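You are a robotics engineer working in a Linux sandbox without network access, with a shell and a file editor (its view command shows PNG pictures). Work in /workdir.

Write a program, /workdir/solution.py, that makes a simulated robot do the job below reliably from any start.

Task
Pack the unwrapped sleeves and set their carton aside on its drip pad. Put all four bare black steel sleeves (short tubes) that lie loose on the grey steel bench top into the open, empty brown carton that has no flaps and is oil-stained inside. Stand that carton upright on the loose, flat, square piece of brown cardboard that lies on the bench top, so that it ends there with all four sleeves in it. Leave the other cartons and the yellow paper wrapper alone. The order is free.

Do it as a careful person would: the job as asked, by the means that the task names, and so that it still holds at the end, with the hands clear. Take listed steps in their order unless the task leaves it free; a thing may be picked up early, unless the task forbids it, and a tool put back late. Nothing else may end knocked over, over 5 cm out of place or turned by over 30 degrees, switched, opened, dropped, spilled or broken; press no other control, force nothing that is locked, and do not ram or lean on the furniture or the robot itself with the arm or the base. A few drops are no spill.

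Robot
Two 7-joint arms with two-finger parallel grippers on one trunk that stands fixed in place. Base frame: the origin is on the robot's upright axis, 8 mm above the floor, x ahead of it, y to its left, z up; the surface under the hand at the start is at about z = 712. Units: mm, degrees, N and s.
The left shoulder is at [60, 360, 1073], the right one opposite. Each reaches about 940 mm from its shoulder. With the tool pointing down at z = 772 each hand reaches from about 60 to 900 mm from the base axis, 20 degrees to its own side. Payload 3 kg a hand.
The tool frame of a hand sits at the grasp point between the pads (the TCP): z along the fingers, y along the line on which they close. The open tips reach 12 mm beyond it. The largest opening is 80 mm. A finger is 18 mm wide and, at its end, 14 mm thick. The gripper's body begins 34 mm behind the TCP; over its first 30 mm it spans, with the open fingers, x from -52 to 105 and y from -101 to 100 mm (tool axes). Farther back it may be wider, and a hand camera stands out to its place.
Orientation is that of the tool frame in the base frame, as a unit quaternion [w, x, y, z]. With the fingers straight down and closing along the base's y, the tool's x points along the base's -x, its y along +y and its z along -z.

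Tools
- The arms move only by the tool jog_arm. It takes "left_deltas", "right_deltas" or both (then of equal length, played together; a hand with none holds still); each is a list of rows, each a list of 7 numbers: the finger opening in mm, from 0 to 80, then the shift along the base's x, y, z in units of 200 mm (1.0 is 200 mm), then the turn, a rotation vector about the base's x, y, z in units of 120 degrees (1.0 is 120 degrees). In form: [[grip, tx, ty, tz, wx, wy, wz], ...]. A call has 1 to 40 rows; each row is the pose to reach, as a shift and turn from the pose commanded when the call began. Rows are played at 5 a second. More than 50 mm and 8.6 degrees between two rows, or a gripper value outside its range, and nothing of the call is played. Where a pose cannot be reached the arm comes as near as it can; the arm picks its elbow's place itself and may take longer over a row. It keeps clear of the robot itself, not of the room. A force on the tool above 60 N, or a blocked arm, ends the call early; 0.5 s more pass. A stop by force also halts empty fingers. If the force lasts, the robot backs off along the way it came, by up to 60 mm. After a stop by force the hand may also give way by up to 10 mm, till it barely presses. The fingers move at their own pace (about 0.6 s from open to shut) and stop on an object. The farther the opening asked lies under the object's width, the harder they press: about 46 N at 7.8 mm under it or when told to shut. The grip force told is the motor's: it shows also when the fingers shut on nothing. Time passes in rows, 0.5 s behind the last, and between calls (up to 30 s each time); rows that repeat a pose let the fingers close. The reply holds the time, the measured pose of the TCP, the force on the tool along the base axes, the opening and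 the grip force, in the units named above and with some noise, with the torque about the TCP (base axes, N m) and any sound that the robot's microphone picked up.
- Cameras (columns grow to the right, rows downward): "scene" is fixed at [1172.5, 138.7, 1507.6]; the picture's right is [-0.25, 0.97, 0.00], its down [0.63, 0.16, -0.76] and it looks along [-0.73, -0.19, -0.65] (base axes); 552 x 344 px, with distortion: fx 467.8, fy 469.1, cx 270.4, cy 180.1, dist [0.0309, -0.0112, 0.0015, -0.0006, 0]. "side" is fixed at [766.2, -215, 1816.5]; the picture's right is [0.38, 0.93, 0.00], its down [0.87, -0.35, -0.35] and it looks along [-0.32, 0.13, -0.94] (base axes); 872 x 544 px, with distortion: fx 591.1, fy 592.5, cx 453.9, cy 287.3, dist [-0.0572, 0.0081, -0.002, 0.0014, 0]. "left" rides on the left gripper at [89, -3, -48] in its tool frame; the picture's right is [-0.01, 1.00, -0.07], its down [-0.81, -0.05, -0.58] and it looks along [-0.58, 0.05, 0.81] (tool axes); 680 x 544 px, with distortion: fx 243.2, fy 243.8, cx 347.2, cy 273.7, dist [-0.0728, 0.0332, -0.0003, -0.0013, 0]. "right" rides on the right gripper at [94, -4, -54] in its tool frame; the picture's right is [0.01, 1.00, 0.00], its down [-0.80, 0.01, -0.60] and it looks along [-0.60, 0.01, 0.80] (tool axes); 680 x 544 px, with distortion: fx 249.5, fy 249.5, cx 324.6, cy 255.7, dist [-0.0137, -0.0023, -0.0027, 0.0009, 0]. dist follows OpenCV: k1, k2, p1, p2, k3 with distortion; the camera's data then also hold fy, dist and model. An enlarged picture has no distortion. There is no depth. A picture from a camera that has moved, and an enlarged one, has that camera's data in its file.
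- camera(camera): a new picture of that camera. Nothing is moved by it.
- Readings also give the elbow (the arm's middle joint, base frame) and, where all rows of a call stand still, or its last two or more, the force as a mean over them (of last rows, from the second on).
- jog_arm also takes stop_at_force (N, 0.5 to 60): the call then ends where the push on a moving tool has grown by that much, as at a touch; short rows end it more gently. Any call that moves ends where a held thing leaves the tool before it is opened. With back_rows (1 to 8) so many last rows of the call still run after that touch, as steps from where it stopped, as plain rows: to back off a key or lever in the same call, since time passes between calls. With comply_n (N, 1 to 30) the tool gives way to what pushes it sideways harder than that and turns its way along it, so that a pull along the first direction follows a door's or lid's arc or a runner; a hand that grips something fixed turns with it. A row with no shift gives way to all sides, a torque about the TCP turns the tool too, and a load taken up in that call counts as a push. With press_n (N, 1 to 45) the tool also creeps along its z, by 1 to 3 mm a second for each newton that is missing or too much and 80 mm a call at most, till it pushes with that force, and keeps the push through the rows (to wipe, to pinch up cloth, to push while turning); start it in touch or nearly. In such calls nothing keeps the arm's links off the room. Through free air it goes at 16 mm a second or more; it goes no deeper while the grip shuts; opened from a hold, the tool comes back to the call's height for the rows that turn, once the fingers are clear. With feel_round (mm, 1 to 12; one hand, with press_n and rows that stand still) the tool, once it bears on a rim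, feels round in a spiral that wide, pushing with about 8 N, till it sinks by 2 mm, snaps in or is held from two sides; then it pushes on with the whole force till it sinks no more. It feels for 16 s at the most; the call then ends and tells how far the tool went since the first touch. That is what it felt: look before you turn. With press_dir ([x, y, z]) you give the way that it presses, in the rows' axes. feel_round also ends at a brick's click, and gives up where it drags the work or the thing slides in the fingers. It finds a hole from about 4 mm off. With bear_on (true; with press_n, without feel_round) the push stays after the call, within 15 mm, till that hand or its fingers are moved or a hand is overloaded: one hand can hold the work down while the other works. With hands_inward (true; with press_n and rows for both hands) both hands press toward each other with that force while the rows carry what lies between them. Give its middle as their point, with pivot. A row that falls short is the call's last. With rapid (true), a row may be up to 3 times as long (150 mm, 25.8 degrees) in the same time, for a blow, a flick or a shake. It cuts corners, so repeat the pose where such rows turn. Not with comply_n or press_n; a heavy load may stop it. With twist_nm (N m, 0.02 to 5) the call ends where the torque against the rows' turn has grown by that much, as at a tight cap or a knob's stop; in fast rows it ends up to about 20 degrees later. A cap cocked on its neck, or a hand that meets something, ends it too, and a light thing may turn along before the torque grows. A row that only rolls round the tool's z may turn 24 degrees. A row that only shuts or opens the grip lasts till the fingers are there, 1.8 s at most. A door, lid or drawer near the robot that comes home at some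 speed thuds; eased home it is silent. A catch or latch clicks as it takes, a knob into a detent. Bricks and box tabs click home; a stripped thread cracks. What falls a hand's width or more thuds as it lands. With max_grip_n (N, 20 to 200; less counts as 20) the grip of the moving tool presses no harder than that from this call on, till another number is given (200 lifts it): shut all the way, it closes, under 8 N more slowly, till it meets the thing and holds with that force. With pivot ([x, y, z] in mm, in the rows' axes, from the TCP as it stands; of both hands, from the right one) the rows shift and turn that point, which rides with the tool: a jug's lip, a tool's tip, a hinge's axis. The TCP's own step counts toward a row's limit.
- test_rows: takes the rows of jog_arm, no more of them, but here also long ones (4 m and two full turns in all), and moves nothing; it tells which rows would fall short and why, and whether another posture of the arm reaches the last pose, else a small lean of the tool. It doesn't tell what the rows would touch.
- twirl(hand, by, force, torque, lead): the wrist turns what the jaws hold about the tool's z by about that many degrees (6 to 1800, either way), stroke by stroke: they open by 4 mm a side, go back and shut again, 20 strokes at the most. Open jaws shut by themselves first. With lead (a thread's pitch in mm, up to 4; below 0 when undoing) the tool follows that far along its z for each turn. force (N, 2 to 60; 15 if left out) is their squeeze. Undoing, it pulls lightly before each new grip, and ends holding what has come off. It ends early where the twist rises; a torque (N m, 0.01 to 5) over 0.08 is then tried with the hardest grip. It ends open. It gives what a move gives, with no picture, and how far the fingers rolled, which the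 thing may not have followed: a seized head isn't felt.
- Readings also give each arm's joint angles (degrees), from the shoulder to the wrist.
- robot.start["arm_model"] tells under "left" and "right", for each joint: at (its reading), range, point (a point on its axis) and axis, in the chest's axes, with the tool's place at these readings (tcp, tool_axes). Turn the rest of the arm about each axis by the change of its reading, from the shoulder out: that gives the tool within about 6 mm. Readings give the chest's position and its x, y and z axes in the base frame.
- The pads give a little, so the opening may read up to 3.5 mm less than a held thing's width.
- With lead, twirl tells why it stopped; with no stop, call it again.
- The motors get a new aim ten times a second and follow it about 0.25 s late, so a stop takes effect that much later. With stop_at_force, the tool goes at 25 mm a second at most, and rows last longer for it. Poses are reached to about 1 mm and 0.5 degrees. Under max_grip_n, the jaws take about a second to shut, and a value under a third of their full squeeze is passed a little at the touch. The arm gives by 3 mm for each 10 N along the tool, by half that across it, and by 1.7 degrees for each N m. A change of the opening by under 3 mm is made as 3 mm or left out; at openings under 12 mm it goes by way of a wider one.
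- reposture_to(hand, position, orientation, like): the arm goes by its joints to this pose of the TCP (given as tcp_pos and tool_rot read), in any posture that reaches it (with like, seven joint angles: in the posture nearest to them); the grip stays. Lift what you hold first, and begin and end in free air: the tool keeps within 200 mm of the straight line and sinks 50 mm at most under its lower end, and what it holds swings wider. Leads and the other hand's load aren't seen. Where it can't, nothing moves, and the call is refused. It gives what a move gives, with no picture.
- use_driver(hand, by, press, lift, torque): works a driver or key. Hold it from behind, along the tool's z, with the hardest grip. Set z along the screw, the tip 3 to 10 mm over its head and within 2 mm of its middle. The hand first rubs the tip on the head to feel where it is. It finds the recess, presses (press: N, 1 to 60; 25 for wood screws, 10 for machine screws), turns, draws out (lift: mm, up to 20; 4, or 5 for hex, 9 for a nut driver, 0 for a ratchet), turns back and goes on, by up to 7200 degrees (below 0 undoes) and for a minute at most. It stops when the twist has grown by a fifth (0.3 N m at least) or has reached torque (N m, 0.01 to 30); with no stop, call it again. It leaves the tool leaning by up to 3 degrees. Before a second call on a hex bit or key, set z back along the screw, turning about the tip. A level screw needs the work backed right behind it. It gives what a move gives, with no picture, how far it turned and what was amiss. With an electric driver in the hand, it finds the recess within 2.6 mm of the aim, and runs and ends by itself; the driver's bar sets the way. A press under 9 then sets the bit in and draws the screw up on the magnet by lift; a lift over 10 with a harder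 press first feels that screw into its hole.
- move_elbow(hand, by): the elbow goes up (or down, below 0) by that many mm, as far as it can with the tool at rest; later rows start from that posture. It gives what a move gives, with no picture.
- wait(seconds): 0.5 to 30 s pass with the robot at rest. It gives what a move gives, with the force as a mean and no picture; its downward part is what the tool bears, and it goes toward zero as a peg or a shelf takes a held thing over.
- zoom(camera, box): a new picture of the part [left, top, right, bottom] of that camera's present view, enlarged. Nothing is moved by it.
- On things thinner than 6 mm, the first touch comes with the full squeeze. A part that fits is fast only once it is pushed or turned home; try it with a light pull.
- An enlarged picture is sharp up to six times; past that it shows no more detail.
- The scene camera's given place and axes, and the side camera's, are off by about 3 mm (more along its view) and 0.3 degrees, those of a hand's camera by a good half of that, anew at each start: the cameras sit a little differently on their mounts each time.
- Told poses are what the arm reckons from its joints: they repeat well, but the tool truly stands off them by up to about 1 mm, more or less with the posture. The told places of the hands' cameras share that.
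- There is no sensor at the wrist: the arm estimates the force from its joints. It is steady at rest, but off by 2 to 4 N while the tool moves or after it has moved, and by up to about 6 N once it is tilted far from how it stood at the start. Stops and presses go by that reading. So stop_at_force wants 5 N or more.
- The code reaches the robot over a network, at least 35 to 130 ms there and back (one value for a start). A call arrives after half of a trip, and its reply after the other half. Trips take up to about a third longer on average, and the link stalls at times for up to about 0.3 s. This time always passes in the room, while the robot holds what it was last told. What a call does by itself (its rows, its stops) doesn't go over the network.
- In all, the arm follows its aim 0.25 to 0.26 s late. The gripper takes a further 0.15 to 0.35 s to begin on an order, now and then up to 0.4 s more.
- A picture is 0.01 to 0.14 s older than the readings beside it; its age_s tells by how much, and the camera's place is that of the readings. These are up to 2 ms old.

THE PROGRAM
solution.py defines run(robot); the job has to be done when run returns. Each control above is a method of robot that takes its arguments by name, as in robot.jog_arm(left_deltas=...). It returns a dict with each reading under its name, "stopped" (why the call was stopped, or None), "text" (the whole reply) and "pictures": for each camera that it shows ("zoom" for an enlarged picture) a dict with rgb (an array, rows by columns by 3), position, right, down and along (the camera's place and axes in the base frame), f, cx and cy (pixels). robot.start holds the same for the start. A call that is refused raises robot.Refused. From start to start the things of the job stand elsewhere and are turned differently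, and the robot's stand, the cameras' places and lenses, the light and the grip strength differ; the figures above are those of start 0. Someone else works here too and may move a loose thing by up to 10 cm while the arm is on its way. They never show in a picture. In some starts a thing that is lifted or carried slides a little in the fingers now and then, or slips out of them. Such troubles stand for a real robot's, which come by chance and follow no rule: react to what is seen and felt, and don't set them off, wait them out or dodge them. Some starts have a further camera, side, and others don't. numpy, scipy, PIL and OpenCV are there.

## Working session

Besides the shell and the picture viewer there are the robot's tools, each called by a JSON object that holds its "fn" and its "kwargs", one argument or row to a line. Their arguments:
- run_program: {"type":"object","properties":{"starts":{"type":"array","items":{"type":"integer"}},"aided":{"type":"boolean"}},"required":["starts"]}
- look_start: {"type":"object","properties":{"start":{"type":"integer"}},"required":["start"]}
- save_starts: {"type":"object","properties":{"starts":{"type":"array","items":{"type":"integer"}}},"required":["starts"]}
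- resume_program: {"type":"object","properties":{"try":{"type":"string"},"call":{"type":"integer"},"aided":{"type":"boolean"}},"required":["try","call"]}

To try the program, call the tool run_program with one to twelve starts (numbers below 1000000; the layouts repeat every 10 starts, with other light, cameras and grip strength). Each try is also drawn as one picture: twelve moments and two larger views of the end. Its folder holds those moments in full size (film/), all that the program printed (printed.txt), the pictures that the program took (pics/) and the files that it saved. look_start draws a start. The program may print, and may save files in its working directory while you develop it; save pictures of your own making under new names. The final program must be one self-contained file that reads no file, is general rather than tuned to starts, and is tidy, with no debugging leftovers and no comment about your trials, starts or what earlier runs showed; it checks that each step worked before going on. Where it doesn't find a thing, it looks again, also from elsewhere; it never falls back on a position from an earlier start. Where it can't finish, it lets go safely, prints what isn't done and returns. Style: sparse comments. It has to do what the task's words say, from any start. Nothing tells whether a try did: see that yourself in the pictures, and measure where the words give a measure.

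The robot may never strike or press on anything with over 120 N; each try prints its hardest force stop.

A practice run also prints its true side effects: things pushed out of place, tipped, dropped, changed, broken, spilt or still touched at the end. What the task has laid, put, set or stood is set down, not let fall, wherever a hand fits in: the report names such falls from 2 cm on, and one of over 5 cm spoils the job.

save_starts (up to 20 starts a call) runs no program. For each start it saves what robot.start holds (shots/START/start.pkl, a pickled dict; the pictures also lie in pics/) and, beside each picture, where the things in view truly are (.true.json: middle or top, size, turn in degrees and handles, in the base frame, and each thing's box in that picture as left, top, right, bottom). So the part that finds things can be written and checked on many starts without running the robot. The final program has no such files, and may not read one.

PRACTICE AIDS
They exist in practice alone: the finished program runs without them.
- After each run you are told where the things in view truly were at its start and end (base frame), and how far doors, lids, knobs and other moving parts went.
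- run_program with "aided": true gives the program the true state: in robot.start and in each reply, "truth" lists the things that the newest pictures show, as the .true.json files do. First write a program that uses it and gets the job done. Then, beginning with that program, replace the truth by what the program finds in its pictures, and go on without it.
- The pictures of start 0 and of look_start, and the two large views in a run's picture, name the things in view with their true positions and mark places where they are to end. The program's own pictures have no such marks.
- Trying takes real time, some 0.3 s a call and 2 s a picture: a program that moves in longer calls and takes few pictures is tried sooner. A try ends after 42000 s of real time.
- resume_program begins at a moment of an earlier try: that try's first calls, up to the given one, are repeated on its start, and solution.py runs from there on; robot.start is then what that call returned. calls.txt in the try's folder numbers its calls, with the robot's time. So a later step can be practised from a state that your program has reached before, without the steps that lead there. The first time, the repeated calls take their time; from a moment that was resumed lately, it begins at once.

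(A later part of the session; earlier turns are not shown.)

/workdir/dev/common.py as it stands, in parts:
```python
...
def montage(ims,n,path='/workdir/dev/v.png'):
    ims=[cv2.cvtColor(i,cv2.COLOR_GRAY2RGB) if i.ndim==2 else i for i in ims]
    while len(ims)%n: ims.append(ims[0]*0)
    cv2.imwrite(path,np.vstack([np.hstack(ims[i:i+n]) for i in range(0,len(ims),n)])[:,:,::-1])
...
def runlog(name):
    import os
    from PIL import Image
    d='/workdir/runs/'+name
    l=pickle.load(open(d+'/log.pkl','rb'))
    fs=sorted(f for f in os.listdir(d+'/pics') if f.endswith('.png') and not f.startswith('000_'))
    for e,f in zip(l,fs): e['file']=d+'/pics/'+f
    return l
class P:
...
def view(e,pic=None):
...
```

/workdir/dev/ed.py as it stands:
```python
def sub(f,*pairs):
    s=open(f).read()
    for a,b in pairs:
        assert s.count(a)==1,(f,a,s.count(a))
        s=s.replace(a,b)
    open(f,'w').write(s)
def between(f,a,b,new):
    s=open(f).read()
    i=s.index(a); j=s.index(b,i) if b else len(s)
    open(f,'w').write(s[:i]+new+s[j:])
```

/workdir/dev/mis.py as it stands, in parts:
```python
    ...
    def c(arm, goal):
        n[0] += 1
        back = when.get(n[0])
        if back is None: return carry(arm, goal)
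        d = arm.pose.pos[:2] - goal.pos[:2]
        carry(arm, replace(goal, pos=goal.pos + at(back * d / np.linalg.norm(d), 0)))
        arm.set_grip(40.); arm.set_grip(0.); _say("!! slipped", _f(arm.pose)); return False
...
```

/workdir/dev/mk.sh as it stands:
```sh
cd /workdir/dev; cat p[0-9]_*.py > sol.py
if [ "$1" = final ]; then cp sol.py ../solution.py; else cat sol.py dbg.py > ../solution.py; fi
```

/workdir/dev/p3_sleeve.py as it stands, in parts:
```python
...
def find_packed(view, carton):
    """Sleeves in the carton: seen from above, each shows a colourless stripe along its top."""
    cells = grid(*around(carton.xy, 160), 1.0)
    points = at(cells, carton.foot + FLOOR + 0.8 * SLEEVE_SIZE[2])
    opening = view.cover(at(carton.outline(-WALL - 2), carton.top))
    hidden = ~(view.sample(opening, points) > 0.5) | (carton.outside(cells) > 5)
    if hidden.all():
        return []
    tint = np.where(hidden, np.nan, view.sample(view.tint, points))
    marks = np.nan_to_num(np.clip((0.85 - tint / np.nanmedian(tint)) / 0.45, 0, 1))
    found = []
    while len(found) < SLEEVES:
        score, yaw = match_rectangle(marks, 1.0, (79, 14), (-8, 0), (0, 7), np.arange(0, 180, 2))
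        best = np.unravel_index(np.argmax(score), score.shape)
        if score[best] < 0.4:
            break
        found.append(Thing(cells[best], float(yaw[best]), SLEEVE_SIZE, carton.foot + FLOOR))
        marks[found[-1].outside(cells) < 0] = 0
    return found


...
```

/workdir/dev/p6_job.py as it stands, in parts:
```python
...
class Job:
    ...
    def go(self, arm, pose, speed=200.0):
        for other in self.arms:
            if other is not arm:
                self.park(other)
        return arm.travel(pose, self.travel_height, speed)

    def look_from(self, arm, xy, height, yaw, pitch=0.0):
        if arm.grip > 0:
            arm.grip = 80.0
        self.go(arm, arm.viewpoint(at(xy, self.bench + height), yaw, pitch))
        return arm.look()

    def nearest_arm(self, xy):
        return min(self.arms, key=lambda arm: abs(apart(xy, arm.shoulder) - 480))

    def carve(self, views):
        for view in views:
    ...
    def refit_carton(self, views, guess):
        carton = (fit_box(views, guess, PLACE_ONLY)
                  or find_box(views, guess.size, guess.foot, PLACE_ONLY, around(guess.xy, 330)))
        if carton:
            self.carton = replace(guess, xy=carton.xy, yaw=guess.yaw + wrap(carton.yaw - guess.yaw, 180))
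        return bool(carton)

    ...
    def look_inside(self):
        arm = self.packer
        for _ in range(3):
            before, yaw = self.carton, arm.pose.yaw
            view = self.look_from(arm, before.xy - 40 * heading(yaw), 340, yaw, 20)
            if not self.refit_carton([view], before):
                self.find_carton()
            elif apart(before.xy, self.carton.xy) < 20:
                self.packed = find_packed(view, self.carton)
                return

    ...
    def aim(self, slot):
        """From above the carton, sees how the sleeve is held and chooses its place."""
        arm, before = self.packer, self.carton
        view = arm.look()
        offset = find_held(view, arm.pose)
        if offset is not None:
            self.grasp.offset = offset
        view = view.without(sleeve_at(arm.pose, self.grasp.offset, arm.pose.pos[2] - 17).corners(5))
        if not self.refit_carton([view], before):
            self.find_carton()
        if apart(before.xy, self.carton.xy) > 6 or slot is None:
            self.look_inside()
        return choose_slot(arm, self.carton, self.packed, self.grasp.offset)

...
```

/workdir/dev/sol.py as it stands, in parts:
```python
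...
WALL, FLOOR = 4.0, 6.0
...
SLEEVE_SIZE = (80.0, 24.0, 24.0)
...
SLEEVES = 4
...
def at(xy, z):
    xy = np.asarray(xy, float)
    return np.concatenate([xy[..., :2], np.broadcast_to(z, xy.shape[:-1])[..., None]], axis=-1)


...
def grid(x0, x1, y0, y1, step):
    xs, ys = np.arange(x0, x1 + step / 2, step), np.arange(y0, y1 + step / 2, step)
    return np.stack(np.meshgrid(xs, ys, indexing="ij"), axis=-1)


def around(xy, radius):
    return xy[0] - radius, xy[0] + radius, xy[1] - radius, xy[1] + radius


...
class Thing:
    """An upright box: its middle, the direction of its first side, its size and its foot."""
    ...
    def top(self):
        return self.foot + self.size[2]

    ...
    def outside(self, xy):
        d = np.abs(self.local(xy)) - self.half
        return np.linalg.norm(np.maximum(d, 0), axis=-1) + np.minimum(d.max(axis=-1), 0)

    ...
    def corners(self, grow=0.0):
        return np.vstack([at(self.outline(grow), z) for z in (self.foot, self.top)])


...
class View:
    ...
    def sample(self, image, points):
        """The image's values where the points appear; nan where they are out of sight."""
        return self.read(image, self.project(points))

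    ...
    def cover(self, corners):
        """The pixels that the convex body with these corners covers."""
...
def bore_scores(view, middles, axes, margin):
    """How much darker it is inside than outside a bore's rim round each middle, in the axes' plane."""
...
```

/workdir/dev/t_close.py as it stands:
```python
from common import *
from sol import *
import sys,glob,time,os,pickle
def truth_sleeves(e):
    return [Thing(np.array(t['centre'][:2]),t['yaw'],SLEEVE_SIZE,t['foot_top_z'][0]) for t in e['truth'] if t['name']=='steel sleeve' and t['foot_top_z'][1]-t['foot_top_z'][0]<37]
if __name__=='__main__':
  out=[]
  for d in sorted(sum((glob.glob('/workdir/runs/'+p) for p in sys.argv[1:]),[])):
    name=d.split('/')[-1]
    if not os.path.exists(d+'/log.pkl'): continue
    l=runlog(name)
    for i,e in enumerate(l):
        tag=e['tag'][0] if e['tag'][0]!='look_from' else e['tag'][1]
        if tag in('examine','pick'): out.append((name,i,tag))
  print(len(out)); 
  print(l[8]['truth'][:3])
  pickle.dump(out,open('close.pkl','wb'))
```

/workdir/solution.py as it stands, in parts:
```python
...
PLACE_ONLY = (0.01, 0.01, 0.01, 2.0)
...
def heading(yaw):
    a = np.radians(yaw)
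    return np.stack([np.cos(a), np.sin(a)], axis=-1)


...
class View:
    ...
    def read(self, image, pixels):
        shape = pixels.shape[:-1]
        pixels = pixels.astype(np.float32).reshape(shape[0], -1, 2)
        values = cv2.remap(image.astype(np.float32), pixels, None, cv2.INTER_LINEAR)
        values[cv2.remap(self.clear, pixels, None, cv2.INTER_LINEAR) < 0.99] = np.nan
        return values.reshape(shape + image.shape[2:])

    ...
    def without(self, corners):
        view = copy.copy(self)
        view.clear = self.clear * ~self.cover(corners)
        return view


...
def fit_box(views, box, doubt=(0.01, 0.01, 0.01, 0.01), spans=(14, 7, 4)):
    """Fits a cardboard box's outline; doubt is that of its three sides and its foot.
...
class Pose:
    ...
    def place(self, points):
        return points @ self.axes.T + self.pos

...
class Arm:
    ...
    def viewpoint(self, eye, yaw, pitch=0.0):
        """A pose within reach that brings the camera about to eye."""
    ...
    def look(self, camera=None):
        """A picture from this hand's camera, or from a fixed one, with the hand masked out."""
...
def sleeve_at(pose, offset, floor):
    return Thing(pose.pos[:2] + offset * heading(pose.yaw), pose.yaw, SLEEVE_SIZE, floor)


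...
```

{"fn": "run_program", "kwargs": {
  "starts": [90,85,89,82],
  "aided": true
}}

```text
start 90: the program ran to its end; ended at 429 s after 192 calls; force stops 0; side effects: none; picture: runs/018_start90/film.png
truly, at the start (base frame, mm): steel sleeve middle [446.0, 319.0, 724.0], turned 2.0 degrees; empty carton middle [558.0, -23.0, 769.0], turned -178.0 degrees; steel sleeve middle [345.0, 112.0, 724.0], turned -6.0 degrees; steel sleeve middle [644.0, 166.0, 724.0], turned -92.0 degrees; steel sleeve middle [542.0, 164.0, 724.0], turned -53.0 degrees; cardboard pad middle [543.0, -351.0, 714.0], turned 178.0 degrees; flapped carton near flap middle [746.0, -25.0, 805.0], turned to 186.0 degrees (shut 0.0, open 186.0)
truly, at the end (base frame, mm): steel sleeve middle [541.0, -401.0, 735.0], turned -87.0 degrees; empty carton middle [540.0, -353.0, 774.0], turned -93.0 degrees; steel sleeve middle [540.0, -304.0, 735.0], turned 62.0 degrees; steel sleeve middle [589.0, -343.0, 735.0], turned -142.0 degrees; steel sleeve middle [494.0, -339.0, 735.0], turned -43.0 degrees; cardboard pad middle [544.0, -352.0, 714.0], turned 177.0 degrees
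truly, parts that move: flapped carton near flap turns from 0 (shut) to 186 (open) degrees: 186 at the start, 186 to 186 on the way, 186 at the end; flapped carton left flap turns from 0 (shut) to 130 (open) degrees: 130 at the start, 130 to 130 on the way, 130 at the end; flapped carton right flap turns from 0 (shut) to 178 (open) degrees: 178 at the start, 178 to 178 on the way, 178 at the end
Done: the carton stands on its pad with all four sleeves in it.

start 85: the program ran to its end; ended at 464 s after 206 calls; force stops 0; side effects: none; picture: runs/018_start85/film.png
truly, at the start (base frame, mm): steel sleeve middle [399.0, -128.0, 722.0], turned 89.0 degrees; empty carton middle [598.0, -148.0, 768.0], turned -18.0 degrees; steel sleeve middle [540.0, 370.0, 722.0], turned -149.0 degrees; steel sleeve middle [554.0, 241.0, 722.0], turned -84.0 degrees; steel sleeve middle [654.0, 85.0, 722.0], turned 148.0 degrees; cardboard pad middle [583.0, -419.0, 713.0], turned 164.0 degrees; flapped carton near flap middle [789.0, -130.0, 804.0], turned to 186.0 degrees (shut 0.0, open 186.0)
truly, at the end (base frame, mm): steel sleeve middle [500.0, -389.0, 761.0], turned -27.0 degrees; empty carton middle [580.0, -420.0, 773.0], turned 73.0 degrees; steel sleeve middle [596.0, -372.0, 734.0], turned 48.0 degrees; steel sleeve middle [536.0, -396.0, 734.0], turned -56.0 degrees; steel sleeve middle [591.0, -477.0, 734.0], turned 99.0 degrees; cardboard pad middle [583.0, -419.0, 713.0], turned 164.0 degrees
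truly, parts that move: flapped carton near flap turns from 0 (shut) to 186 (open) degrees: 186 at the start, 186 to 186 on the way, 186 at the end; flapped carton left flap turns from 0 (shut) to 130 (open) degrees: 130 at the start, 130 to 130 on the way, 130 at the end; flapped carton right flap turns from 0 (shut) to 178 (open) degrees: 178 at the start, 178 to 178 on the way, 178 at the end
Not done: no further sleeve was found that could be taken. The carton is on its pad and holds 3 of 4 sleeves.

start 89: the program ran to its end; ended at 390 s after 176 calls; force stops 0; side effects: none; picture: runs/018_start89/film.png
truly, at the start (base frame, mm): steel sleeve middle [469.0, 193.0, 741.0], turned 71.0 degrees; empty carton middle [606.0, -186.0, 786.0], turned -5.0 degrees; steel sleeve middle [447.0, 313.0, 741.0], turned 11.0 degrees; steel sleeve middle [693.0, 272.0, 741.0], turned -2.0 degrees; steel sleeve middle [617.0, -4.0, 741.0], turned 138.0 degrees; cardboard pad middle [484.0, -468.0, 731.0], turned -165.0 degrees; flapped carton near flap middle [796.0, -101.0, 822.0], turned to 186.0 degrees (shut 0.0, open 186.0); flapped carton right flap middle [924.0, -241.0, 836.0], turned to 178.0 degrees (shut 0.0, open 178.0); crumpled plastic bag middle [947.0, -141.0, 851.0]
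truly, at the end (base frame, mm): steel sleeve middle [528.0, -409.0, 752.0], turned 128.0 degrees; empty carton middle [491.0, -469.0, 791.0], turned -78.0 degrees; steel sleeve middle [507.0, -520.0, 752.0], turned -78.0 degrees; steel sleeve middle [539.0, -483.0, 752.0], turned 145.0 degrees; steel sleeve middle [469.0, -486.0, 752.0], turned 59.0 degrees; cardboard pad middle [490.0, -472.0, 731.0], turned -168.0 degrees
truly, parts that move: flapped carton near flap turns from 0 (shut) to 186 (open) degrees: 186 at the start, 186 to 186 on the way, 186 at the end; flapped carton right flap turns from 0 (shut) to 178 (open) degrees: 178 at the start, 178 to 178 on the way, 178 at the end; flapped carton left flap turns from 0 (shut) to 130 (open) degrees: 130 at the start, 130 to 130 on the way, 130 at the end
Done: the carton stands on its pad with all four sleeves in it.

start 82: the program ran to its end; ended at 375 s after 174 calls; force stops 0; side effects: none; picture: runs/018_start82/film.png
truly, at the start (base frame, mm): steel sleeve middle [571.0, 101.0, 733.0], turned 95.0 degrees; empty carton middle [533.0, -107.0, 779.0], turned -4.0 degrees; steel sleeve middle [657.0, 370.0, 733.0], turned 23.0 degrees; steel sleeve middle [667.0, 142.0, 733.0], turned -172.0 degrees; steel sleeve middle [571.0, 290.0, 733.0], turned -169.0 degrees; cardboard pad middle [482.0, -372.0, 724.0], turned -114.0 degrees; flapped carton near flap middle [801.0, -67.0, 815.0], turned to 186.0 degrees (shut 0.0, open 186.0)
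truly, at the end (base frame, mm): steel sleeve middle [487.0, -396.0, 744.0], turned -76.0 degrees; empty carton middle [485.0, -364.0, 784.0], turned -24.0 degrees; steel sleeve middle [440.0, -340.0, 744.0], turned 171.0 degrees; steel sleeve middle [538.0, -372.0, 744.0], turned 1.0 degrees; steel sleeve middle [487.0, -310.0, 744.0], turned 107.0 degrees; cardboard pad middle [485.0, -371.0, 724.0], turned -115.0 degrees
truly, parts that move: flapped carton near flap turns from 0 (shut) to 186 (open) degrees: 186 at the start, 186 to 186 on the way, 186 at the end; flapped carton left flap turns from 0 (shut) to 130 (open) degrees: 130 at the start, 130 to 130 on the way, 130 at the end; flapped carton right flap turns from 0 (shut) to 178 (open) degrees: 178 at the start, 178 to 178 on the way, 178 at the end
Done: the carton stands on its pad with all four sleeves in it.
```

```bash
cd /workdir/dev && grep "!!\|look_inside\|find_packed" ../runs/018_start85/trace.txt | cut -c1-170 | head -30; python - <<'E'
from t_close import *
ims=[]
for name in ('018_start85','018_start89','018_start82'):
    l=runlog(name); E=[e for e in l if 'look_inside' in e['tag']]
    for e in E[-4:]:
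        v=view(e); c=Thing(**e['carton'])
        ims.append((255*(np.nan_to_num(v.sample(v.rgb,at(grid(*around(c.xy,170),1.),c.foot+25))).clip(0,255)/255)**.8).astype(np.uint8))
montage(ims,4)
E
```

```text
30 !! mischief done
98 !! slipped P(490,-280,931|-57,0,0)
103   pic12 c48 r look_inside s(546,-386,761,-45,t90) e(580,-415,773,73,t0)
103 find_packed  -> [] 
152   pic19 c70 r look_inside s(556,-376,965,-56,t17)
152 find_packed  -> [] 
163   pic21 c76 r look_inside s(556,-376,964,-56,t17)
163 find_packed  -> [] 
182 !! slipped P(550,-143,782|79,0,0)
231   pic25 c107 r look_inside s(513,-383,761,26,t90) e(581,-419,773,73,t0) s(591,-476,734,99,t4)
231 find_packed  -> [<589,-475,100 z723>] 
280   pic30 c128 r look_inside s(557,-380,963,-58,t19)
280 find_packed  -> [<593,-476,100 z723>] 
301   pic31 c137 r look_inside s(500,-389,761,5,t90) s(536,-396,734,-56,t3)
301 find_packed  -> [<539,-394,124 z723> <594,-477,100 z723>] 
388   pic37 c177 r look_inside s(500,-389,761,-27,t90) s(596,-372,734,48,t4)
388 find_packed  -> [<597,-374,48 z723> <537,-397,124 z723> <591,-478,100 z723>] 
454   pic50 c205 r look_inside
454 find_packed  -> [<599,-372,48 z723> <539,-394,124 z723> <594,-477,100 z723>] 
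454 !! Traceback (most recent call last):
```

View /workdir/dev/v.png

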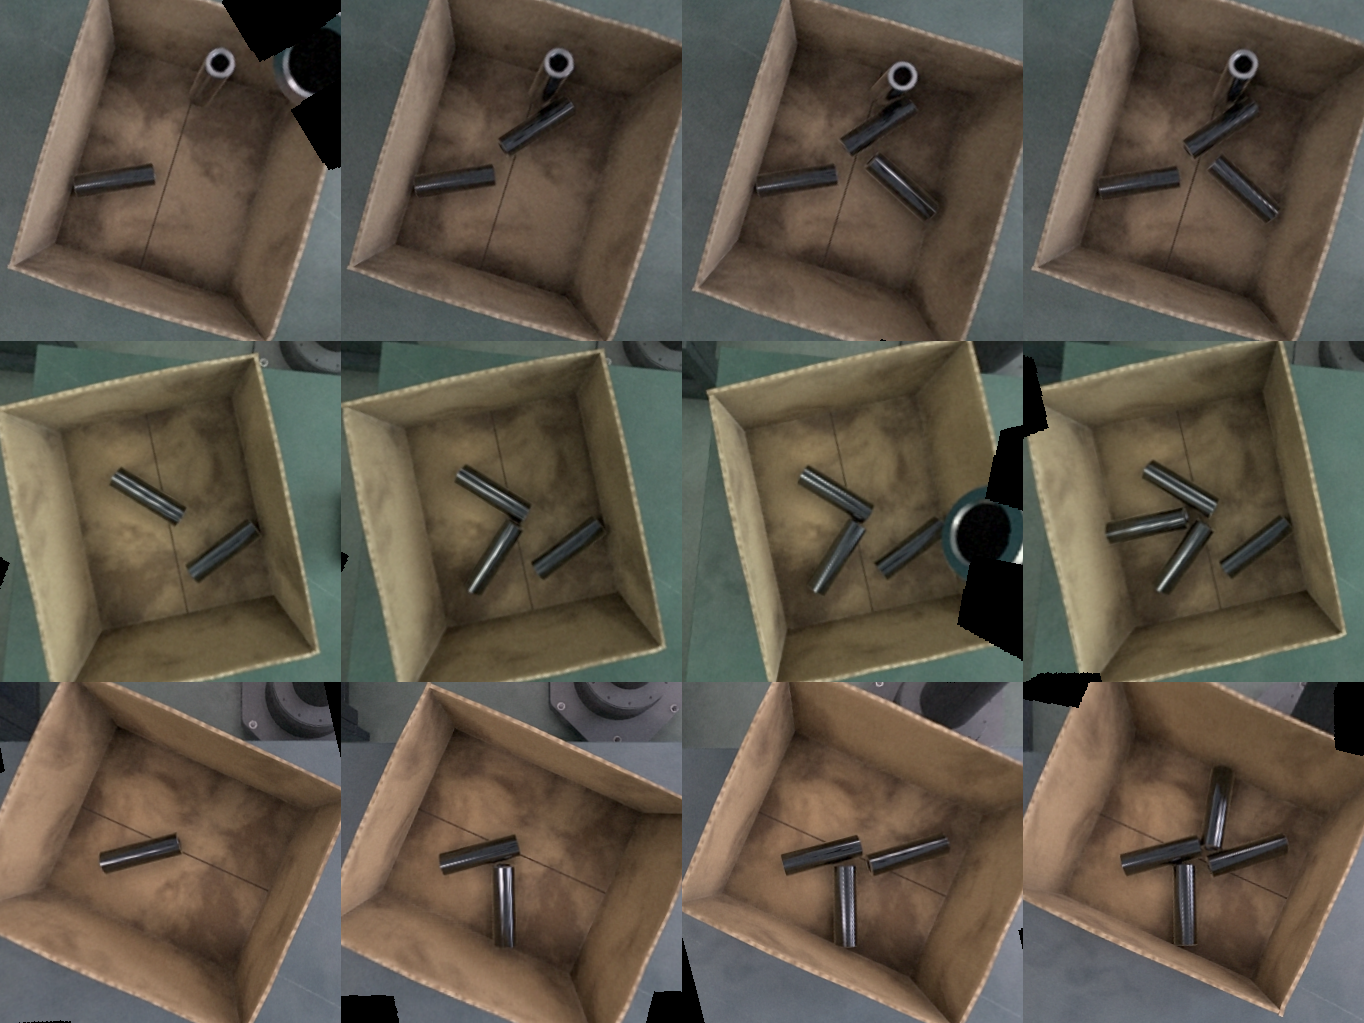

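```bash
cd /workdir/dev && python - <<'E'
from t_close import *
R=[]
for d in sorted(glob.glob('/workdir/runs/01[0168]_*')):
    name=d.split('/')[-1]; l=runlog(name)
    for i,e in enumerate(l):
        if 'look_inside' in e['tag'][:2]:
            v=view(e); c=Thing(**e['carton'])
            cells=grid(*around(c.xy,160),2.); tops=at(cells[c.outside(cells)<-12],c.foot+FLOOR+80)
            R.append((round(float(bore_scores(v,tops,np.eye(3)[:2],2.5).max()),2),name[2:],i))
R.sort(reverse=True); print(len(R),R[:16])
E
```

```text
126 [(0.98, '8_start85', 31), (0.98, '8_start85', 30), (0.97, '8_start85', 50), (0.97, '8_start85', 37), (0.97, '8_start85', 19), (0.96, '8_start85', 21), (0.91, '8_start85', 12), (0.88, '8_start85', 25), (0.48, '8_start89', 33), (0.48, '1_start67', 25), (0.48, '0_start52', 42), (0.47, '6_start77', 33), (0.47, '6_start77', 25), (0.47, '0_start52', 36), (0.45, '6_start74', 17), (0.45, '1_start64', 27)]
```

```bash
cd /workdir/dev && python - <<'E'
from ed import *
sub('p3_sleeve.py',
('''    """Sleeves in the carton: seen from above, each shows a colourless stripe along its top."""''',
 '''    """Sleeves in the carton: from above, each shows a colourless stripe along its top, or its bore."""'''),
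("""    found = []
    while len(found) < SLEEVES:""","""    found = []
    tops = at(cells[carton.outside(cells) < -12][::2], floor + SLEEVE_SIZE[0])
    bores = bore_scores(view, tops, np.eye(3)[:2], 2.5)
    if bores.max() > 0.7:
        found.append(Thing(tops[np.argmax(bores), :2], 0.0, SLEEVE_SIZE[::-1], floor))
        marks[view.sample(view.cover(found[0].corners(-2)), points) > 0.5] = 0
    while len(found) < SLEEVES:"""),
("""    cells = grid(*around(carton.xy, 160), 1.0)
    points = at(cells, carton.foot + FLOOR + 0.8""","""    cells, floor = grid(*around(carton.xy, 160), 1.0), carton.foot + FLOOR
    points = at(cells, floor + 0.8"""),
("SLEEVE_SIZE, carton.foot + FLOOR))","SLEEVE_SIZE, floor))"))
E
sh mk.sh; python - <<'E'
from t_close import *
bad=0;n=0
for d in sorted(glob.glob('/workdir/runs/01[68]_*')):
    name=d.split('/')[-1]; l=runlog(name)
    for i,e in enumerate(l):
        if 'look_inside' in e['tag'][:2]:
            c=Thing(**e['carton']); F=find_packed(view(e),c); n+=1
            T=[t for t in e['truth'] if t['name']=='steel sleeve' and c.outside(np.array(t['centre']))<0 and t['centre'][2]<c.top]
            if len(F)!=len(T): print(name,i,len(F),len(T))
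print(n)
E
```

```text
018_start89 32 4 3
71
```

```bash
cd /workdir/dev && grep -A3 "pic32 " ../runs/018_start89/trace.txt | cut -c1-170; python - <<'E'
from t_close import *
e=runlog('018_start89')[32]; c=Thing(**e['carton']); print(c); print(*find_packed(view(e),c),sep='\n')
E
```

```text
342   pic32 c161 r look_inside s(498,-441,986,77,t21)
342 refit_carton  -> True <490,-475,102 z735>
342 find_packed  -> [<472,-492,58 z741> <535,-490,146 z741> <526,-416,128 z741> <521,-372,10 z741>] 
342 choose_slot  -> S(P(503,-510,849|-78,0,0) d13) 
Thing(xy=array([ 489.59, -475.44]), yaw=np.float64(102.10541738849187), size=(np.float64(193.79255150388732), np.float64(226.0622261702806), np.float64(113.39358719560579)), foot=np.float64(735.2998399941991), tries=0)
Thing(xy=array([ 472.59, -491.44]), yaw=58.0, size=(80.0, 24.0, 24.0), foot=np.float64(741.2998399941991), tries=0)
Thing(xy=array([ 535.59, -490.44]), yaw=146.0, size=(80.0, 24.0, 24.0), foot=np.float64(741.2998399941991), tries=0)
Thing(xy=array([ 526.59, -417.44]), yaw=128.0, size=(80.0, 24.0, 24.0), foot=np.float64(741.2998399941991), tries=0)
Thing(xy=array([ 522.59, -371.44]), yaw=12.0, size=(80.0, 24.0, 24.0), foot=np.float64(741.2998399941991), tries=0)
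```

```bash
cd /workdir/dev && python - <<'E'
from ed import *
sub('p6_job.py',
("""        self.go(arm, arm.viewpoint(at(xy, self.bench + height), yaw, pitch))
        return arm.look()
""","""        self.go(arm, arm.viewpoint(at(xy, self.bench + height), yaw, pitch))
        return self.past_held(arm.look()) if arm.holds_sleeve else arm.look()

    def past_held(self, view):
        corners = np.array(list(itertools.product((1, -1), repeat=3))) * (np.divide(SLEEVE_SIZE, 2) + 5)
        return view.without(self.grasp.arm.pose.place(corners - (self.grasp.offset, 0, 0)))
"""),
("""        view = view.without(sleeve_at(arm.pose, self.grasp.offset, arm.pose.pos[2] - 17).corners(5))
        if not self.refit_carton([view], before):""","""        if not self.refit_carton([self.past_held(view)], before):"""))
E
sh mk.sh; python - <<'E'
from t_close import *
import types
ims=[]
for name,i,off in (('018_start89',32,13),('018_start85',30,25),('016_start70',24,21),('016_start70',23,21)):
    e=runlog(name)[i]; c=Thing(**e['carton'])
    j=types.SimpleNamespace(grasp=types.SimpleNamespace(offset=off,arm=types.SimpleNamespace(pose=P(e))))
    v=Job.past_held(j,view(e)); print([f.xy.round() for f in find_packed(v,c)], fit_box([v],c,PLACE_ONLY).xy-c.xy)
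E
sh mk.sh final; python - <<'E'
import ast,re
src=open('/workdir/solution.py').read(); t=ast.parse(src)
names=set()
for n in ast.walk(t):
    if isinstance(n,(ast.FunctionDef,ast.ClassDef)): names.add(n.name)
    if isinstance(n,ast.Name) and isinstance(n.ctx,ast.Store): names.add(n.id)
    if isinstance(n,ast.alias): names.add(n.asname or n.name)
    if isinstance(n,ast.Attribute) and isinstance(n.ctx,ast.Store): names.add(n.attr)
print([n for n in names if len(re.findall(r'\b'+n+r'\b',src))<2])
for f in ast.walk(t):
    if isinstance(f,ast.FunctionDef):
        st={n.id for n in ast.walk(f) if isinstance(n,ast.Name) and isinstance(n.ctx,ast.Store)}|{a.arg for a in f.args.args}
        ld={n.id for n in ast.walk(f) if isinstance(n,ast.Name) and isinstance(n.ctx,ast.Load)}
        if st-ld-{'_'}: print(f.name,st-ld)
print(len(src.split('\n')),max(map(len,src.split('\n'))))
E
grep -n "#\|print(\|truth\|open(" /workdir/solution.py
```

```text
[array([ 473., -491.]), array([ 536., -490.]), array([ 543., -438.])] [0.21 0.55]
[array([ 503., -387.]), array([ 593., -476.])] [-0.57  0.79]
[array([ 496., -344.]), array([ 559., -408.])] [1.36 0.36]
[array([ 495., -344.]), array([ 558., -409.])] [0.41 0.14]
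[]
1357 109
26:# Rounds of camera stations over the reach of either hand: x, y to its side, height, yaw.
35:# ---------------------------------------------------------------- geometry
113:# ---------------------------------------------------------------- pictures
498:# ---------------------------------------------------------------- arms
672:# ---------------------------------------------------------------- planning
794:# ---------------------------------------------------------------- the job
852:    # ---- finding things
969:    # ---- the carton
1021:        # High enough to clear the pad even if the wall slides down to the fingertips.
1023:        # A loaded carton sags on its far side, so the hand leans against that.
1033:    # ---- the sleeves: seeing and planning
1141:    # ---- the sleeves: handling
1312:    # ---- the whole
1348:        print("Done: the carton stands on its pad with all four sleeves in it.")
1351:        print(f"Not done: {trouble}. The carton is {where} its pad "
1356:        print(f"The hands could not be withdrawn: {refusal}")
```

```bash
cd /workdir/dev && python - <<'E'
from ed import *
sub('p6_job.py',
("""            before, yaw = self.carton, arm.pose.yaw
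            view = self.look_from(arm, before.xy - 40 * heading(yaw), 340, yaw, 20)
""","""            before, yaw, pitch = self.carton, arm.pose.yaw, 10 if arm.holds_sleeve else 20
            view = self.look_from(arm, before.xy - 40 * heading(yaw), 340, yaw, pitch)
"""))
E
sh mk.sh final; python -c "import sol"; md5sum ../solution.py
```

```text
c8f442160499c0797cfc66ea01f98909  ../solution.py
```

{"fn": "run_program", "kwargs": {
  "starts": [100,101,102,103,104,105,106,107,108,109]
}}

```text
start 100: the program ran to its end; ended at 372 s after 172 calls; force stops 0; side effects: none; picture: runs/019_start100/film.png
truly, at the start (base frame, mm): steel sleeve middle [447.0, 319.0, 724.0], turned 2.0 degrees; empty carton middle [558.0, -23.0, 769.0], turned -178.0 degrees; steel sleeve middle [345.0, 112.0, 724.0], turned -6.0 degrees; steel sleeve middle [644.0, 166.0, 724.0], turned -92.0 degrees; steel sleeve middle [542.0, 164.0, 724.0], turned -53.0 degrees; cardboard pad middle [543.0, -351.0, 714.0], turned 178.0 degrees; flapped carton near flap middle [746.0, -25.0, 805.0], turned to 186.0 degrees (shut 0.0, open 186.0); flapped carton right flap middle [894.0, -144.0, 819.0], turned to 178.0 degrees (shut 0.0, open 178.0)
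truly, at the end (base frame, mm): steel sleeve middle [534.0, -396.0, 735.0], turned -93.0 degrees; empty carton middle [543.0, -347.0, 774.0], turned -93.0 degrees; steel sleeve middle [550.0, -300.0, 735.0], turned 87.0 degrees; steel sleeve middle [583.0, -374.0, 735.0], turned 133.0 degrees; steel sleeve middle [502.0, -320.0, 735.0], turned -49.0 degrees; cardboard pad middle [543.0, -351.0, 714.0], turned 178.0 degrees
truly, parts that move: flapped carton near flap turns from 0 (shut) to 186 (open) degrees: 186 at the start, 186 to 186 on the way, 186 at the end; flapped carton right flap turns from 0 (shut) to 178 (open) degrees: 178 at the start, 178 to 178 on the way, 178 at the end; flapped carton left flap turns from 0 (shut) to 130 (open) degrees: 130 at the start, 130 to 130 on the way, 130 at the end
Done: the carton stands on its pad with all four sleeves in it.

start 101: the program ran to its end; ended at 401 s after 182 calls; force stops 0; side effects: none; picture: runs/019_start101/film.png
truly, at the start (base frame, mm): steel sleeve middle [580.0, 196.0, 739.0], turned 1.0 degrees; empty carton middle [592.0, -12.0, 785.0], turned 112.0 degrees; steel sleeve middle [458.0, 370.0, 739.0], turned -123.0 degrees; steel sleeve middle [726.0, 361.0, 739.0], turned 147.0 degrees; steel sleeve middle [570.0, 431.0, 739.0], turned -175.0 degrees; cardboard pad middle [690.0, -348.0, 730.0], turned 176.0 degrees; flapped carton near flap middle [825.0, 0.0, 821.0], turned to 186.0 degrees (shut 0.0, open 186.0); flapped carton right flap middle [972.0, -119.0, 834.0], turned to 178.0 degrees (shut 0.0, open 178.0); crumpled plastic bag middle [980.0, -17.0, 849.0]
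truly, at the end (base frame, mm): steel sleeve middle [643.0, -339.0, 750.0], turned 136.0 degrees; empty carton middle [691.0, -353.0, 790.0], turned 85.0 degrees; steel sleeve middle [743.0, -340.0, 750.0], turned -145.0 degrees; steel sleeve middle [687.0, -407.0, 750.0], turned -94.0 degrees; steel sleeve middle [696.0, -305.0, 750.0], turned -94.0 degrees; cardboard pad middle [690.0, -349.0, 730.0], turned 176.0 degrees
truly, parts that move: flapped carton near flap turns from 0 (shut) to 186 (open) degrees: 186 at the start, 186 to 186 on the way, 186 at the end; flapped carton right flap turns from 0 (shut) to 178 (open) degrees: 178 at the start, 178 to 178 on the way, 178 at the end; flapped carton left flap turns from 0 (shut) to 130 (open) degrees: 130 at the start, 130 to 130 on the way, 130 at the end
Done: the carton stands on its pad with all four sleeves in it.

start 102: the program ran to its end; ended at 376 s after 193 calls; force stops 0; side effects: none; picture: runs/019_start102/film.png
truly, at the start (base frame, mm): steel sleeve middle [571.0, 101.0, 733.0], turned 95.0 degrees; empty carton middle [533.0, -107.0, 779.0], turned -4.0 degrees; steel sleeve middle [657.0, 370.0, 733.0], turned 23.0 degrees; steel sleeve middle [667.0, 142.0, 733.0], turned -172.0 degrees; steel sleeve middle [571.0, 290.0, 733.0], turned -169.0 degrees; cardboard pad middle [482.0, -372.0, 724.0], turned -114.0 degrees; flapped carton near flap middle [801.0, -67.0, 815.0], turned to 186.0 degrees (shut 0.0, open 186.0)
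truly, at the end (base frame, mm): steel sleeve middle [489.0, -424.0, 744.0], turned -69.0 degrees; empty carton middle [484.0, -373.0, 784.0], turned -24.0 degrees; steel sleeve middle [435.0, -369.0, 744.0], turned 177.0 degrees; steel sleeve middle [478.0, -324.0, 744.0], turned -69.0 degrees; steel sleeve middle [532.0, -374.0, 744.0], turned -179.0 degrees; cardboard pad middle [482.0, -372.0, 724.0], turned -114.0 degrees
truly, parts that move: flapped carton near flap turns from 0 (shut) to 186 (open) degrees: 186 at the start, 186 to 186 on the way, 186 at the end; flapped carton left flap turns from 0 (shut) to 130 (open) degrees: 130 at the start, 130 to 130 on the way, 130 at the end; flapped carton right flap turns from 0 (shut) to 178 (open) degrees: 178 at the start, 178 to 178 on the way, 178 at the end
Done: the carton stands on its pad with all four sleeves in it.

start 103: the program ran to its end; ended at 364 s after 161 calls; force stops 0; side effects: none; picture: runs/019_start103/film.png
truly, at the start (base frame, mm): steel sleeve middle [386.0, 306.0, 732.0], turned -166.0 degrees; empty carton middle [408.0, -39.0, 777.0], turned 93.0 degrees; steel sleeve middle [508.0, 398.0, 732.0], turned 105.0 degrees; steel sleeve middle [550.0, 125.0, 732.0], turned 104.0 degrees; steel sleeve middle [586.0, 325.0, 732.0], turned 131.0 degrees; cardboard pad middle [409.0, -395.0, 722.0], turned 34.0 degrees; flapped carton near flap middle [744.0, -31.0, 814.0], turned to 186.0 degrees (shut 0.0, open 186.0); flapped carton right flap middle [882.0, -161.0, 827.0], turned to 178.0 degrees (shut 0.0, open 178.0)
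truly, at the end (base frame, mm): steel sleeve middle [440.0, -351.0, 743.0], turned -106.0 degrees; empty carton middle [408.0, -395.0, 782.0], turned 124.0 degrees; steel sleeve middle [385.0, -350.0, 743.0], turned 125.0 degrees; steel sleeve middle [419.0, -447.0, 743.0], turned -80.0 degrees; steel sleeve middle [351.0, -404.0, 743.0], turned 174.0 degrees; cardboard pad middle [409.0, -395.0, 722.0], turned 34.0 degrees
truly, parts that move: flapped carton near flap turns from 0 (shut) to 186 (open) degrees: 186 at the start, 186 to 186 on the way, 186 at the end; flapped carton right flap turns from 0 (shut) to 178 (open) degrees: 178 at the start, 178 to 178 on the way, 178 at the end; flapped carton left flap turns from 0 (shut) to 130 (open) degrees: 130 at the start, 130 to 130 on the way, 130 at the end
Done: the carton stands on its pad with all four sleeves in it.

start 104: the program ran to its end; ended at 360 s after 164 calls; force stops 0; side effects: none; picture: runs/019_start104/film.png
truly, at the start (base frame, mm): steel sleeve middle [615.0, 131.0, 727.0], turned 135.0 degrees; empty carton middle [427.0, -66.0, 772.0], turned -103.0 degrees; steel sleeve middle [309.0, 278.0, 727.0], turned -94.0 degrees; steel sleeve middle [463.0, 398.0, 727.0], turned -26.0 degrees; steel sleeve middle [526.0, 476.0, 727.0], turned -114.0 degrees; cardboard pad middle [519.0, -369.0, 717.0], turned 97.0 degrees; flapped carton near flap middle [742.0, 26.0, 809.0], turned to 186.0 degrees (shut 0.0, open 186.0); flapped carton right flap middle [896.0, -84.0, 822.0], turned to 178.0 degrees (shut 0.0, open 178.0); crumpled plastic bag middle [898.0, 19.0, 837.0]
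truly, at the end (base frame, mm): steel sleeve middle [493.0, -319.0, 738.0], turned -42.0 degrees; empty carton middle [521.0, -367.0, 777.0], turned -172.0 degrees; steel sleeve middle [551.0, -410.0, 738.0], turned 138.0 degrees; steel sleeve middle [565.0, -348.0, 738.0], turned -152.0 degrees; steel sleeve middle [473.0, -377.0, 738.0], turned -17.0 degrees; cardboard pad middle [519.0, -369.0, 717.0], turned 97.0 degrees
truly, parts that move: flapped carton near flap turns from 0 (shut) to 186 (open) degrees: 186 at the start, 186 to 186 on the way, 186 at the end; flapped carton right flap turns from 0 (shut) to 178 (open) degrees: 178 at the start, 178 to 178 on the way, 178 at the end; flapped carton left flap turns from 0 (shut) to 130 (open) degrees: 130 at the start, 130 to 130 on the way, 130 at the end; lined carton right flap turns from 0 (shut) to 256 (open) degrees: 256 at the start, 256 to 256 on the way, 256 at the end; lined carton near flap turns from 0 (shut) to 186 (open) degrees: 186 at the start, 186 to 186 on the way, 186 at the end
Done: the carton stands on its pad with all four sleeves in it.

start 105: the program ran to its end; ended at 307 s after 142 calls; force stops 0; side effects: none; picture: runs/019_start105/film.png
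truly, at the start (base frame, mm): steel sleeve middle [399.0, -128.0, 722.0], turned 89.0 degrees; empty carton middle [598.0, -149.0, 768.0], turned -18.0 degrees; steel sleeve middle [540.0, 370.0, 722.0], turned -149.0 degrees; steel sleeve middle [554.0, 241.0, 722.0], turned -84.0 degrees; steel sleeve middle [654.0, 85.0, 722.0], turned 148.0 degrees; cardboard pad middle [583.0, -419.0, 713.0], turned 164.0 degrees; flapped carton near flap middle [789.0, -130.0, 804.0], turned to 186.0 degrees (shut 0.0, open 186.0)
truly, at the end (base frame, mm): steel sleeve middle [592.0, -473.0, 734.0], turned -80.0 degrees; empty carton middle [589.0, -419.0, 773.0], turned 75.0 degrees; steel sleeve middle [611.0, -370.0, 733.0], turned 75.0 degrees; steel sleeve middle [641.0, -422.0, 734.0], turned -155.0 degrees; steel sleeve middle [551.0, -388.0, 734.0], turned -55.0 degrees; cardboard pad middle [586.0, -420.0, 713.0], turned 165.0 degrees
truly, parts that move: flapped carton near flap turns from 0 (shut) to 186 (open) degrees: 186 at the start, 186 to 186 on the way, 186 at the end; flapped carton left flap turns from 0 (shut) to 130 (open) degrees: 130 at the start, 130 to 130 on the way, 130 at the end; flapped carton right flap turns from 0 (shut) to 178 (open) degrees: 178 at the start, 178 to 178 on the way, 178 at the end
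Done: the carton stands on its pad with all four sleeves in it.

start 106: the program ran to its end; ended at 396 s after 184 calls; force stops 0; side effects: none; picture: runs/019_start106/film.png
truly, at the start (base frame, mm): steel sleeve middle [404.0, 179.0, 736.0], turned -170.0 degrees; empty carton middle [558.0, -43.0, 781.0], turned -49.0 degrees; steel sleeve middle [701.0, 361.0, 736.0], turned 125.0 degrees; steel sleeve middle [650.0, 240.0, 736.0], turned 145.0 degrees; steel sleeve middle [530.0, 476.0, 736.0], turned -96.0 degrees; cardboard pad middle [598.0, -367.0, 726.0], turned 26.0 degrees; flapped carton near flap middle [801.0, 8.0, 817.0], turned to 186.0 degrees (shut 0.0, open 186.0)
truly, at the end (base frame, mm): steel sleeve middle [628.0, -413.0, 747.0], turned 117.0 degrees; empty carton middle [599.0, -369.0, 786.0], turned -64.0 degrees; steel sleeve middle [576.0, -322.0, 746.0], turned 94.0 degrees; steel sleeve middle [550.0, -382.0, 747.0], turned 166.0 degrees; steel sleeve middle [632.0, -332.0, 747.0], turned -115.0 degrees; cardboard pad middle [598.0, -367.0, 726.0], turned 26.0 degrees
truly, parts that move: flapped carton near flap turns from 0 (shut) to 186 (open) degrees: 186 at the start, 186 to 186 on the way, 186 at the end; flapped carton left flap turns from 0 (shut) to 130 (open) degrees: 130 at the start, 130 to 130 on the way, 130 at the end; flapped carton right flap turns from 0 (shut) to 178 (open) degrees: 178 at the start, 178 to 178 on the way, 178 at the end
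Done: the carton stands on its pad with all four sleeves in it.

start 107: the program ran to its end; ended at 416 s after 195 calls; force stops 2, the hardest at 60 N; side effects: none; picture: runs/019_start107/film.png
truly, at the start (base frame, mm): steel sleeve middle [375.0, 369.0, 727.0], turned 97.0 degrees; empty carton middle [512.0, -47.0, 773.0], turned 156.0 degrees; steel sleeve middle [628.0, 287.0, 727.0], turned 21.0 degrees; steel sleeve middle [355.0, 181.0, 727.0], turned -161.0 degrees; steel sleeve middle [639.0, 378.0, 727.0], turned -40.0 degrees; cardboard pad middle [493.0, -372.0, 718.0], turned -31.0 degrees; flapped carton near flap middle [770.0, 28.0, 809.0], turned to 186.0 degrees (shut 0.0, open 186.0)
truly, at the end (base frame, mm): steel sleeve middle [544.0, -383.0, 738.0], turned 9.0 degrees; empty carton middle [495.0, -376.0, 778.0], turned 59.0 degrees; steel sleeve middle [489.0, -428.0, 738.0], turned 86.0 degrees; steel sleeve middle [446.0, -371.0, 738.0], turned 10.0 degrees; steel sleeve middle [509.0, -331.0, 738.0], turned 79.0 degrees; cardboard pad middle [493.0, -373.0, 718.0], turned -31.0 degrees
truly, parts that move: flapped carton near flap turns from 0 (shut) to 186 (open) degrees: 186 at the start, 186 to 186 on the way, 186 at the end; flapped carton left flap turns from 0 (shut) to 130 (open) degrees: 130 at the start, 130 to 130 on the way, 130 at the end; flapped carton right flap turns from 0 (shut) to 178 (open) degrees: 178 at the start, 178 to 178 on the way, 178 at the end
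Done: the carton stands on its pad with all four sleeves in it.

start 108: the program ran to its end; ended at 332 s after 146 calls; force stops 0; side effects: none; picture: runs/019_start108/film.png
truly, at the start (base frame, mm): steel sleeve middle [351.0, -48.0, 725.0], turned -172.0 degrees; empty carton middle [536.0, -99.0, 770.0], turned 5.0 degrees; steel sleeve middle [453.0, 286.0, 725.0], turned -172.0 degrees; steel sleeve middle [665.0, 319.0, 725.0], turned 10.0 degrees; steel sleeve middle [405.0, 118.0, 725.0], turned -142.0 degrees; cardboard pad middle [638.0, -442.0, 715.0], turned -126.0 degrees; flapped carton near flap middle [748.0, -92.0, 806.0], turned to 186.0 degrees (shut 0.0, open 186.0)
truly, at the end (base frame, mm): steel sleeve middle [659.0, -397.0, 736.0], turned 94.0 degrees; empty carton middle [641.0, -442.0, 775.0], turned -36.0 degrees; steel sleeve middle [595.0, -472.0, 735.0], turned 14.0 degrees; steel sleeve middle [601.0, -409.0, 735.0], turned 144.0 degrees; steel sleeve middle [670.0, -485.0, 736.0], turned 119.0 degrees; cardboard pad middle [641.0, -444.0, 715.0], turned -126.0 degrees
truly, parts that move: flapped carton near flap turns from 0 (shut) to 186 (open) degrees: 186 at the start, 186 to 186 on the way, 186 at the end; flapped carton left flap turns from 0 (shut) to 130 (open) degrees: 130 at the start, 130 to 130 on the way, 130 at the end; flapped carton right flap turns from 0 (shut) to 178 (open) degrees: 178 at the start, 178 to 178 on the way, 178 at the end; lined carton right flap turns from 0 (shut) to 256 (open) degrees: 256 at the start, 256 to 256 on the way, 256 at the end
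Done: the carton stands on its pad with all four sleeves in it.

start 109: the program ran to its end; ended at 308 s after 142 calls; force stops 0; side effects: none; picture: runs/019_start109/film.png
truly, at the start (base frame, mm): steel sleeve middle [469.0, 193.0, 741.0], turned 71.0 degrees; empty carton middle [606.0, -186.0, 786.0], turned -5.0 degrees; steel sleeve middle [447.0, 313.0, 741.0], turned 11.0 degrees; steel sleeve middle [693.0, 272.0, 741.0], turned -2.0 degrees; steel sleeve middle [617.0, -4.0, 741.0], turned 138.0 degrees; cardboard pad middle [484.0, -468.0, 731.0], turned -165.0 degrees; flapped carton near flap middle [796.0, -101.0, 822.0], turned to 186.0 degrees (shut 0.0, open 186.0)
truly, at the end (base frame, mm): steel sleeve middle [504.0, -514.0, 752.0], turned -60.0 degrees; empty carton middle [487.0, -467.0, 791.0], turned -75.0 degrees; steel sleeve middle [485.0, -416.0, 752.0], turned 85.0 degrees; steel sleeve middle [531.0, -447.0, 752.0], turned 56.0 degrees; steel sleeve middle [446.0, -497.0, 752.0], turned 56.0 degrees; cardboard pad middle [484.0, -468.0, 731.0], turned -165.0 degrees
truly, parts that move: flapped carton near flap turns from 0 (shut) to 186 (open) degrees: 186 at the start, 186 to 186 on the way, 186 at the end; flapped carton left flap turns from 0 (shut) to 130 (open) degrees: 130 at the start, 130 to 130 on the way, 130 at the end; flapped carton right flap turns from 0 (shut) to 178 (open) degrees: 178 at the start, 178 to 178 on the way, 178 at the end
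Done: the carton stands on its pad with all four sleeves in it.
```

```bash
cd /workdir/runs/019_start107 && ls . film; grep -v "jog_arm$\|camera$\|test_rows$" calls.txt; sed -n 14,50p calls.txt | tr '\n' ';'; ls pics | grep png | tr '\n' ' '
```

```text
.:
calls.txt
film
film.png
pics
printed.txt
solution.py

film:
00_0s.png
01_32s.png
02_50s.png
03_69s.png
04_89s.png
05_117s.png
06_146s.png
07_185s.png
08_223s.png
09_279s.png
10_332s.png
11_416s.png
14 27.1 s camera;15 31.8 s test_rows;16 35.5 s jog_arm;17 35.6 s camera;18 36.9 s jog_arm;19 38.8 s jog_arm;20 39.5 s jog_arm;21 40.9 s jog_arm;22 43.6 s jog_arm;23 43.7 s camera;24 49.6 s jog_arm;25 49.7 s camera;26 50.4 s test_rows;27 50.6 s test_rows;28 50.6 s test_rows;29 55.0 s jog_arm;30 55.2 s camera;31 56.5 s jog_arm;32 59.1 s jog_arm;33 60.7 s jog_arm;34 60.8 s camera;35 62.4 s jog_arm;36 68.8 s jog_arm;37 70.7 s jog_arm;38 72.7 s jog_arm;39 74.2 s jog_arm;40 75.6 s jog_arm;41 77.8 s jog_arm;42 77.9 s camera;43 83.5 s jog_arm;44 83.6 s camera;45 88.7 s jog_arm;46 88.8 s camera;47 91.5 s test_rows;48 92.7 s jog_arm;49 94.2 s jog_arm;50 94.3 s camera;000_left.png 000_right.png 000_scene.png 000_side.png 003_left.png 006_left.png 008_left.png 012_right.png 015_right.png 017_right.png 021_right.png 029_right.png 032_right.png 038_right.png 043_scene.png 053_right.png 056_right.png 059_right.png 064_right.png 072_right.png 084_right.png 088_left.png 093_left.png 109_right.png 113_right.png 120_right.png 132_right.png 136_left.png 140_left.png 155_right.png 160_right.png 167_right.png 178_right.png 181_left.png 184_left.png 186_left.png 190_left.png 205_right.png 209_right.png 216_right.png 226_right.png 229_right.png 231_right.png 
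```

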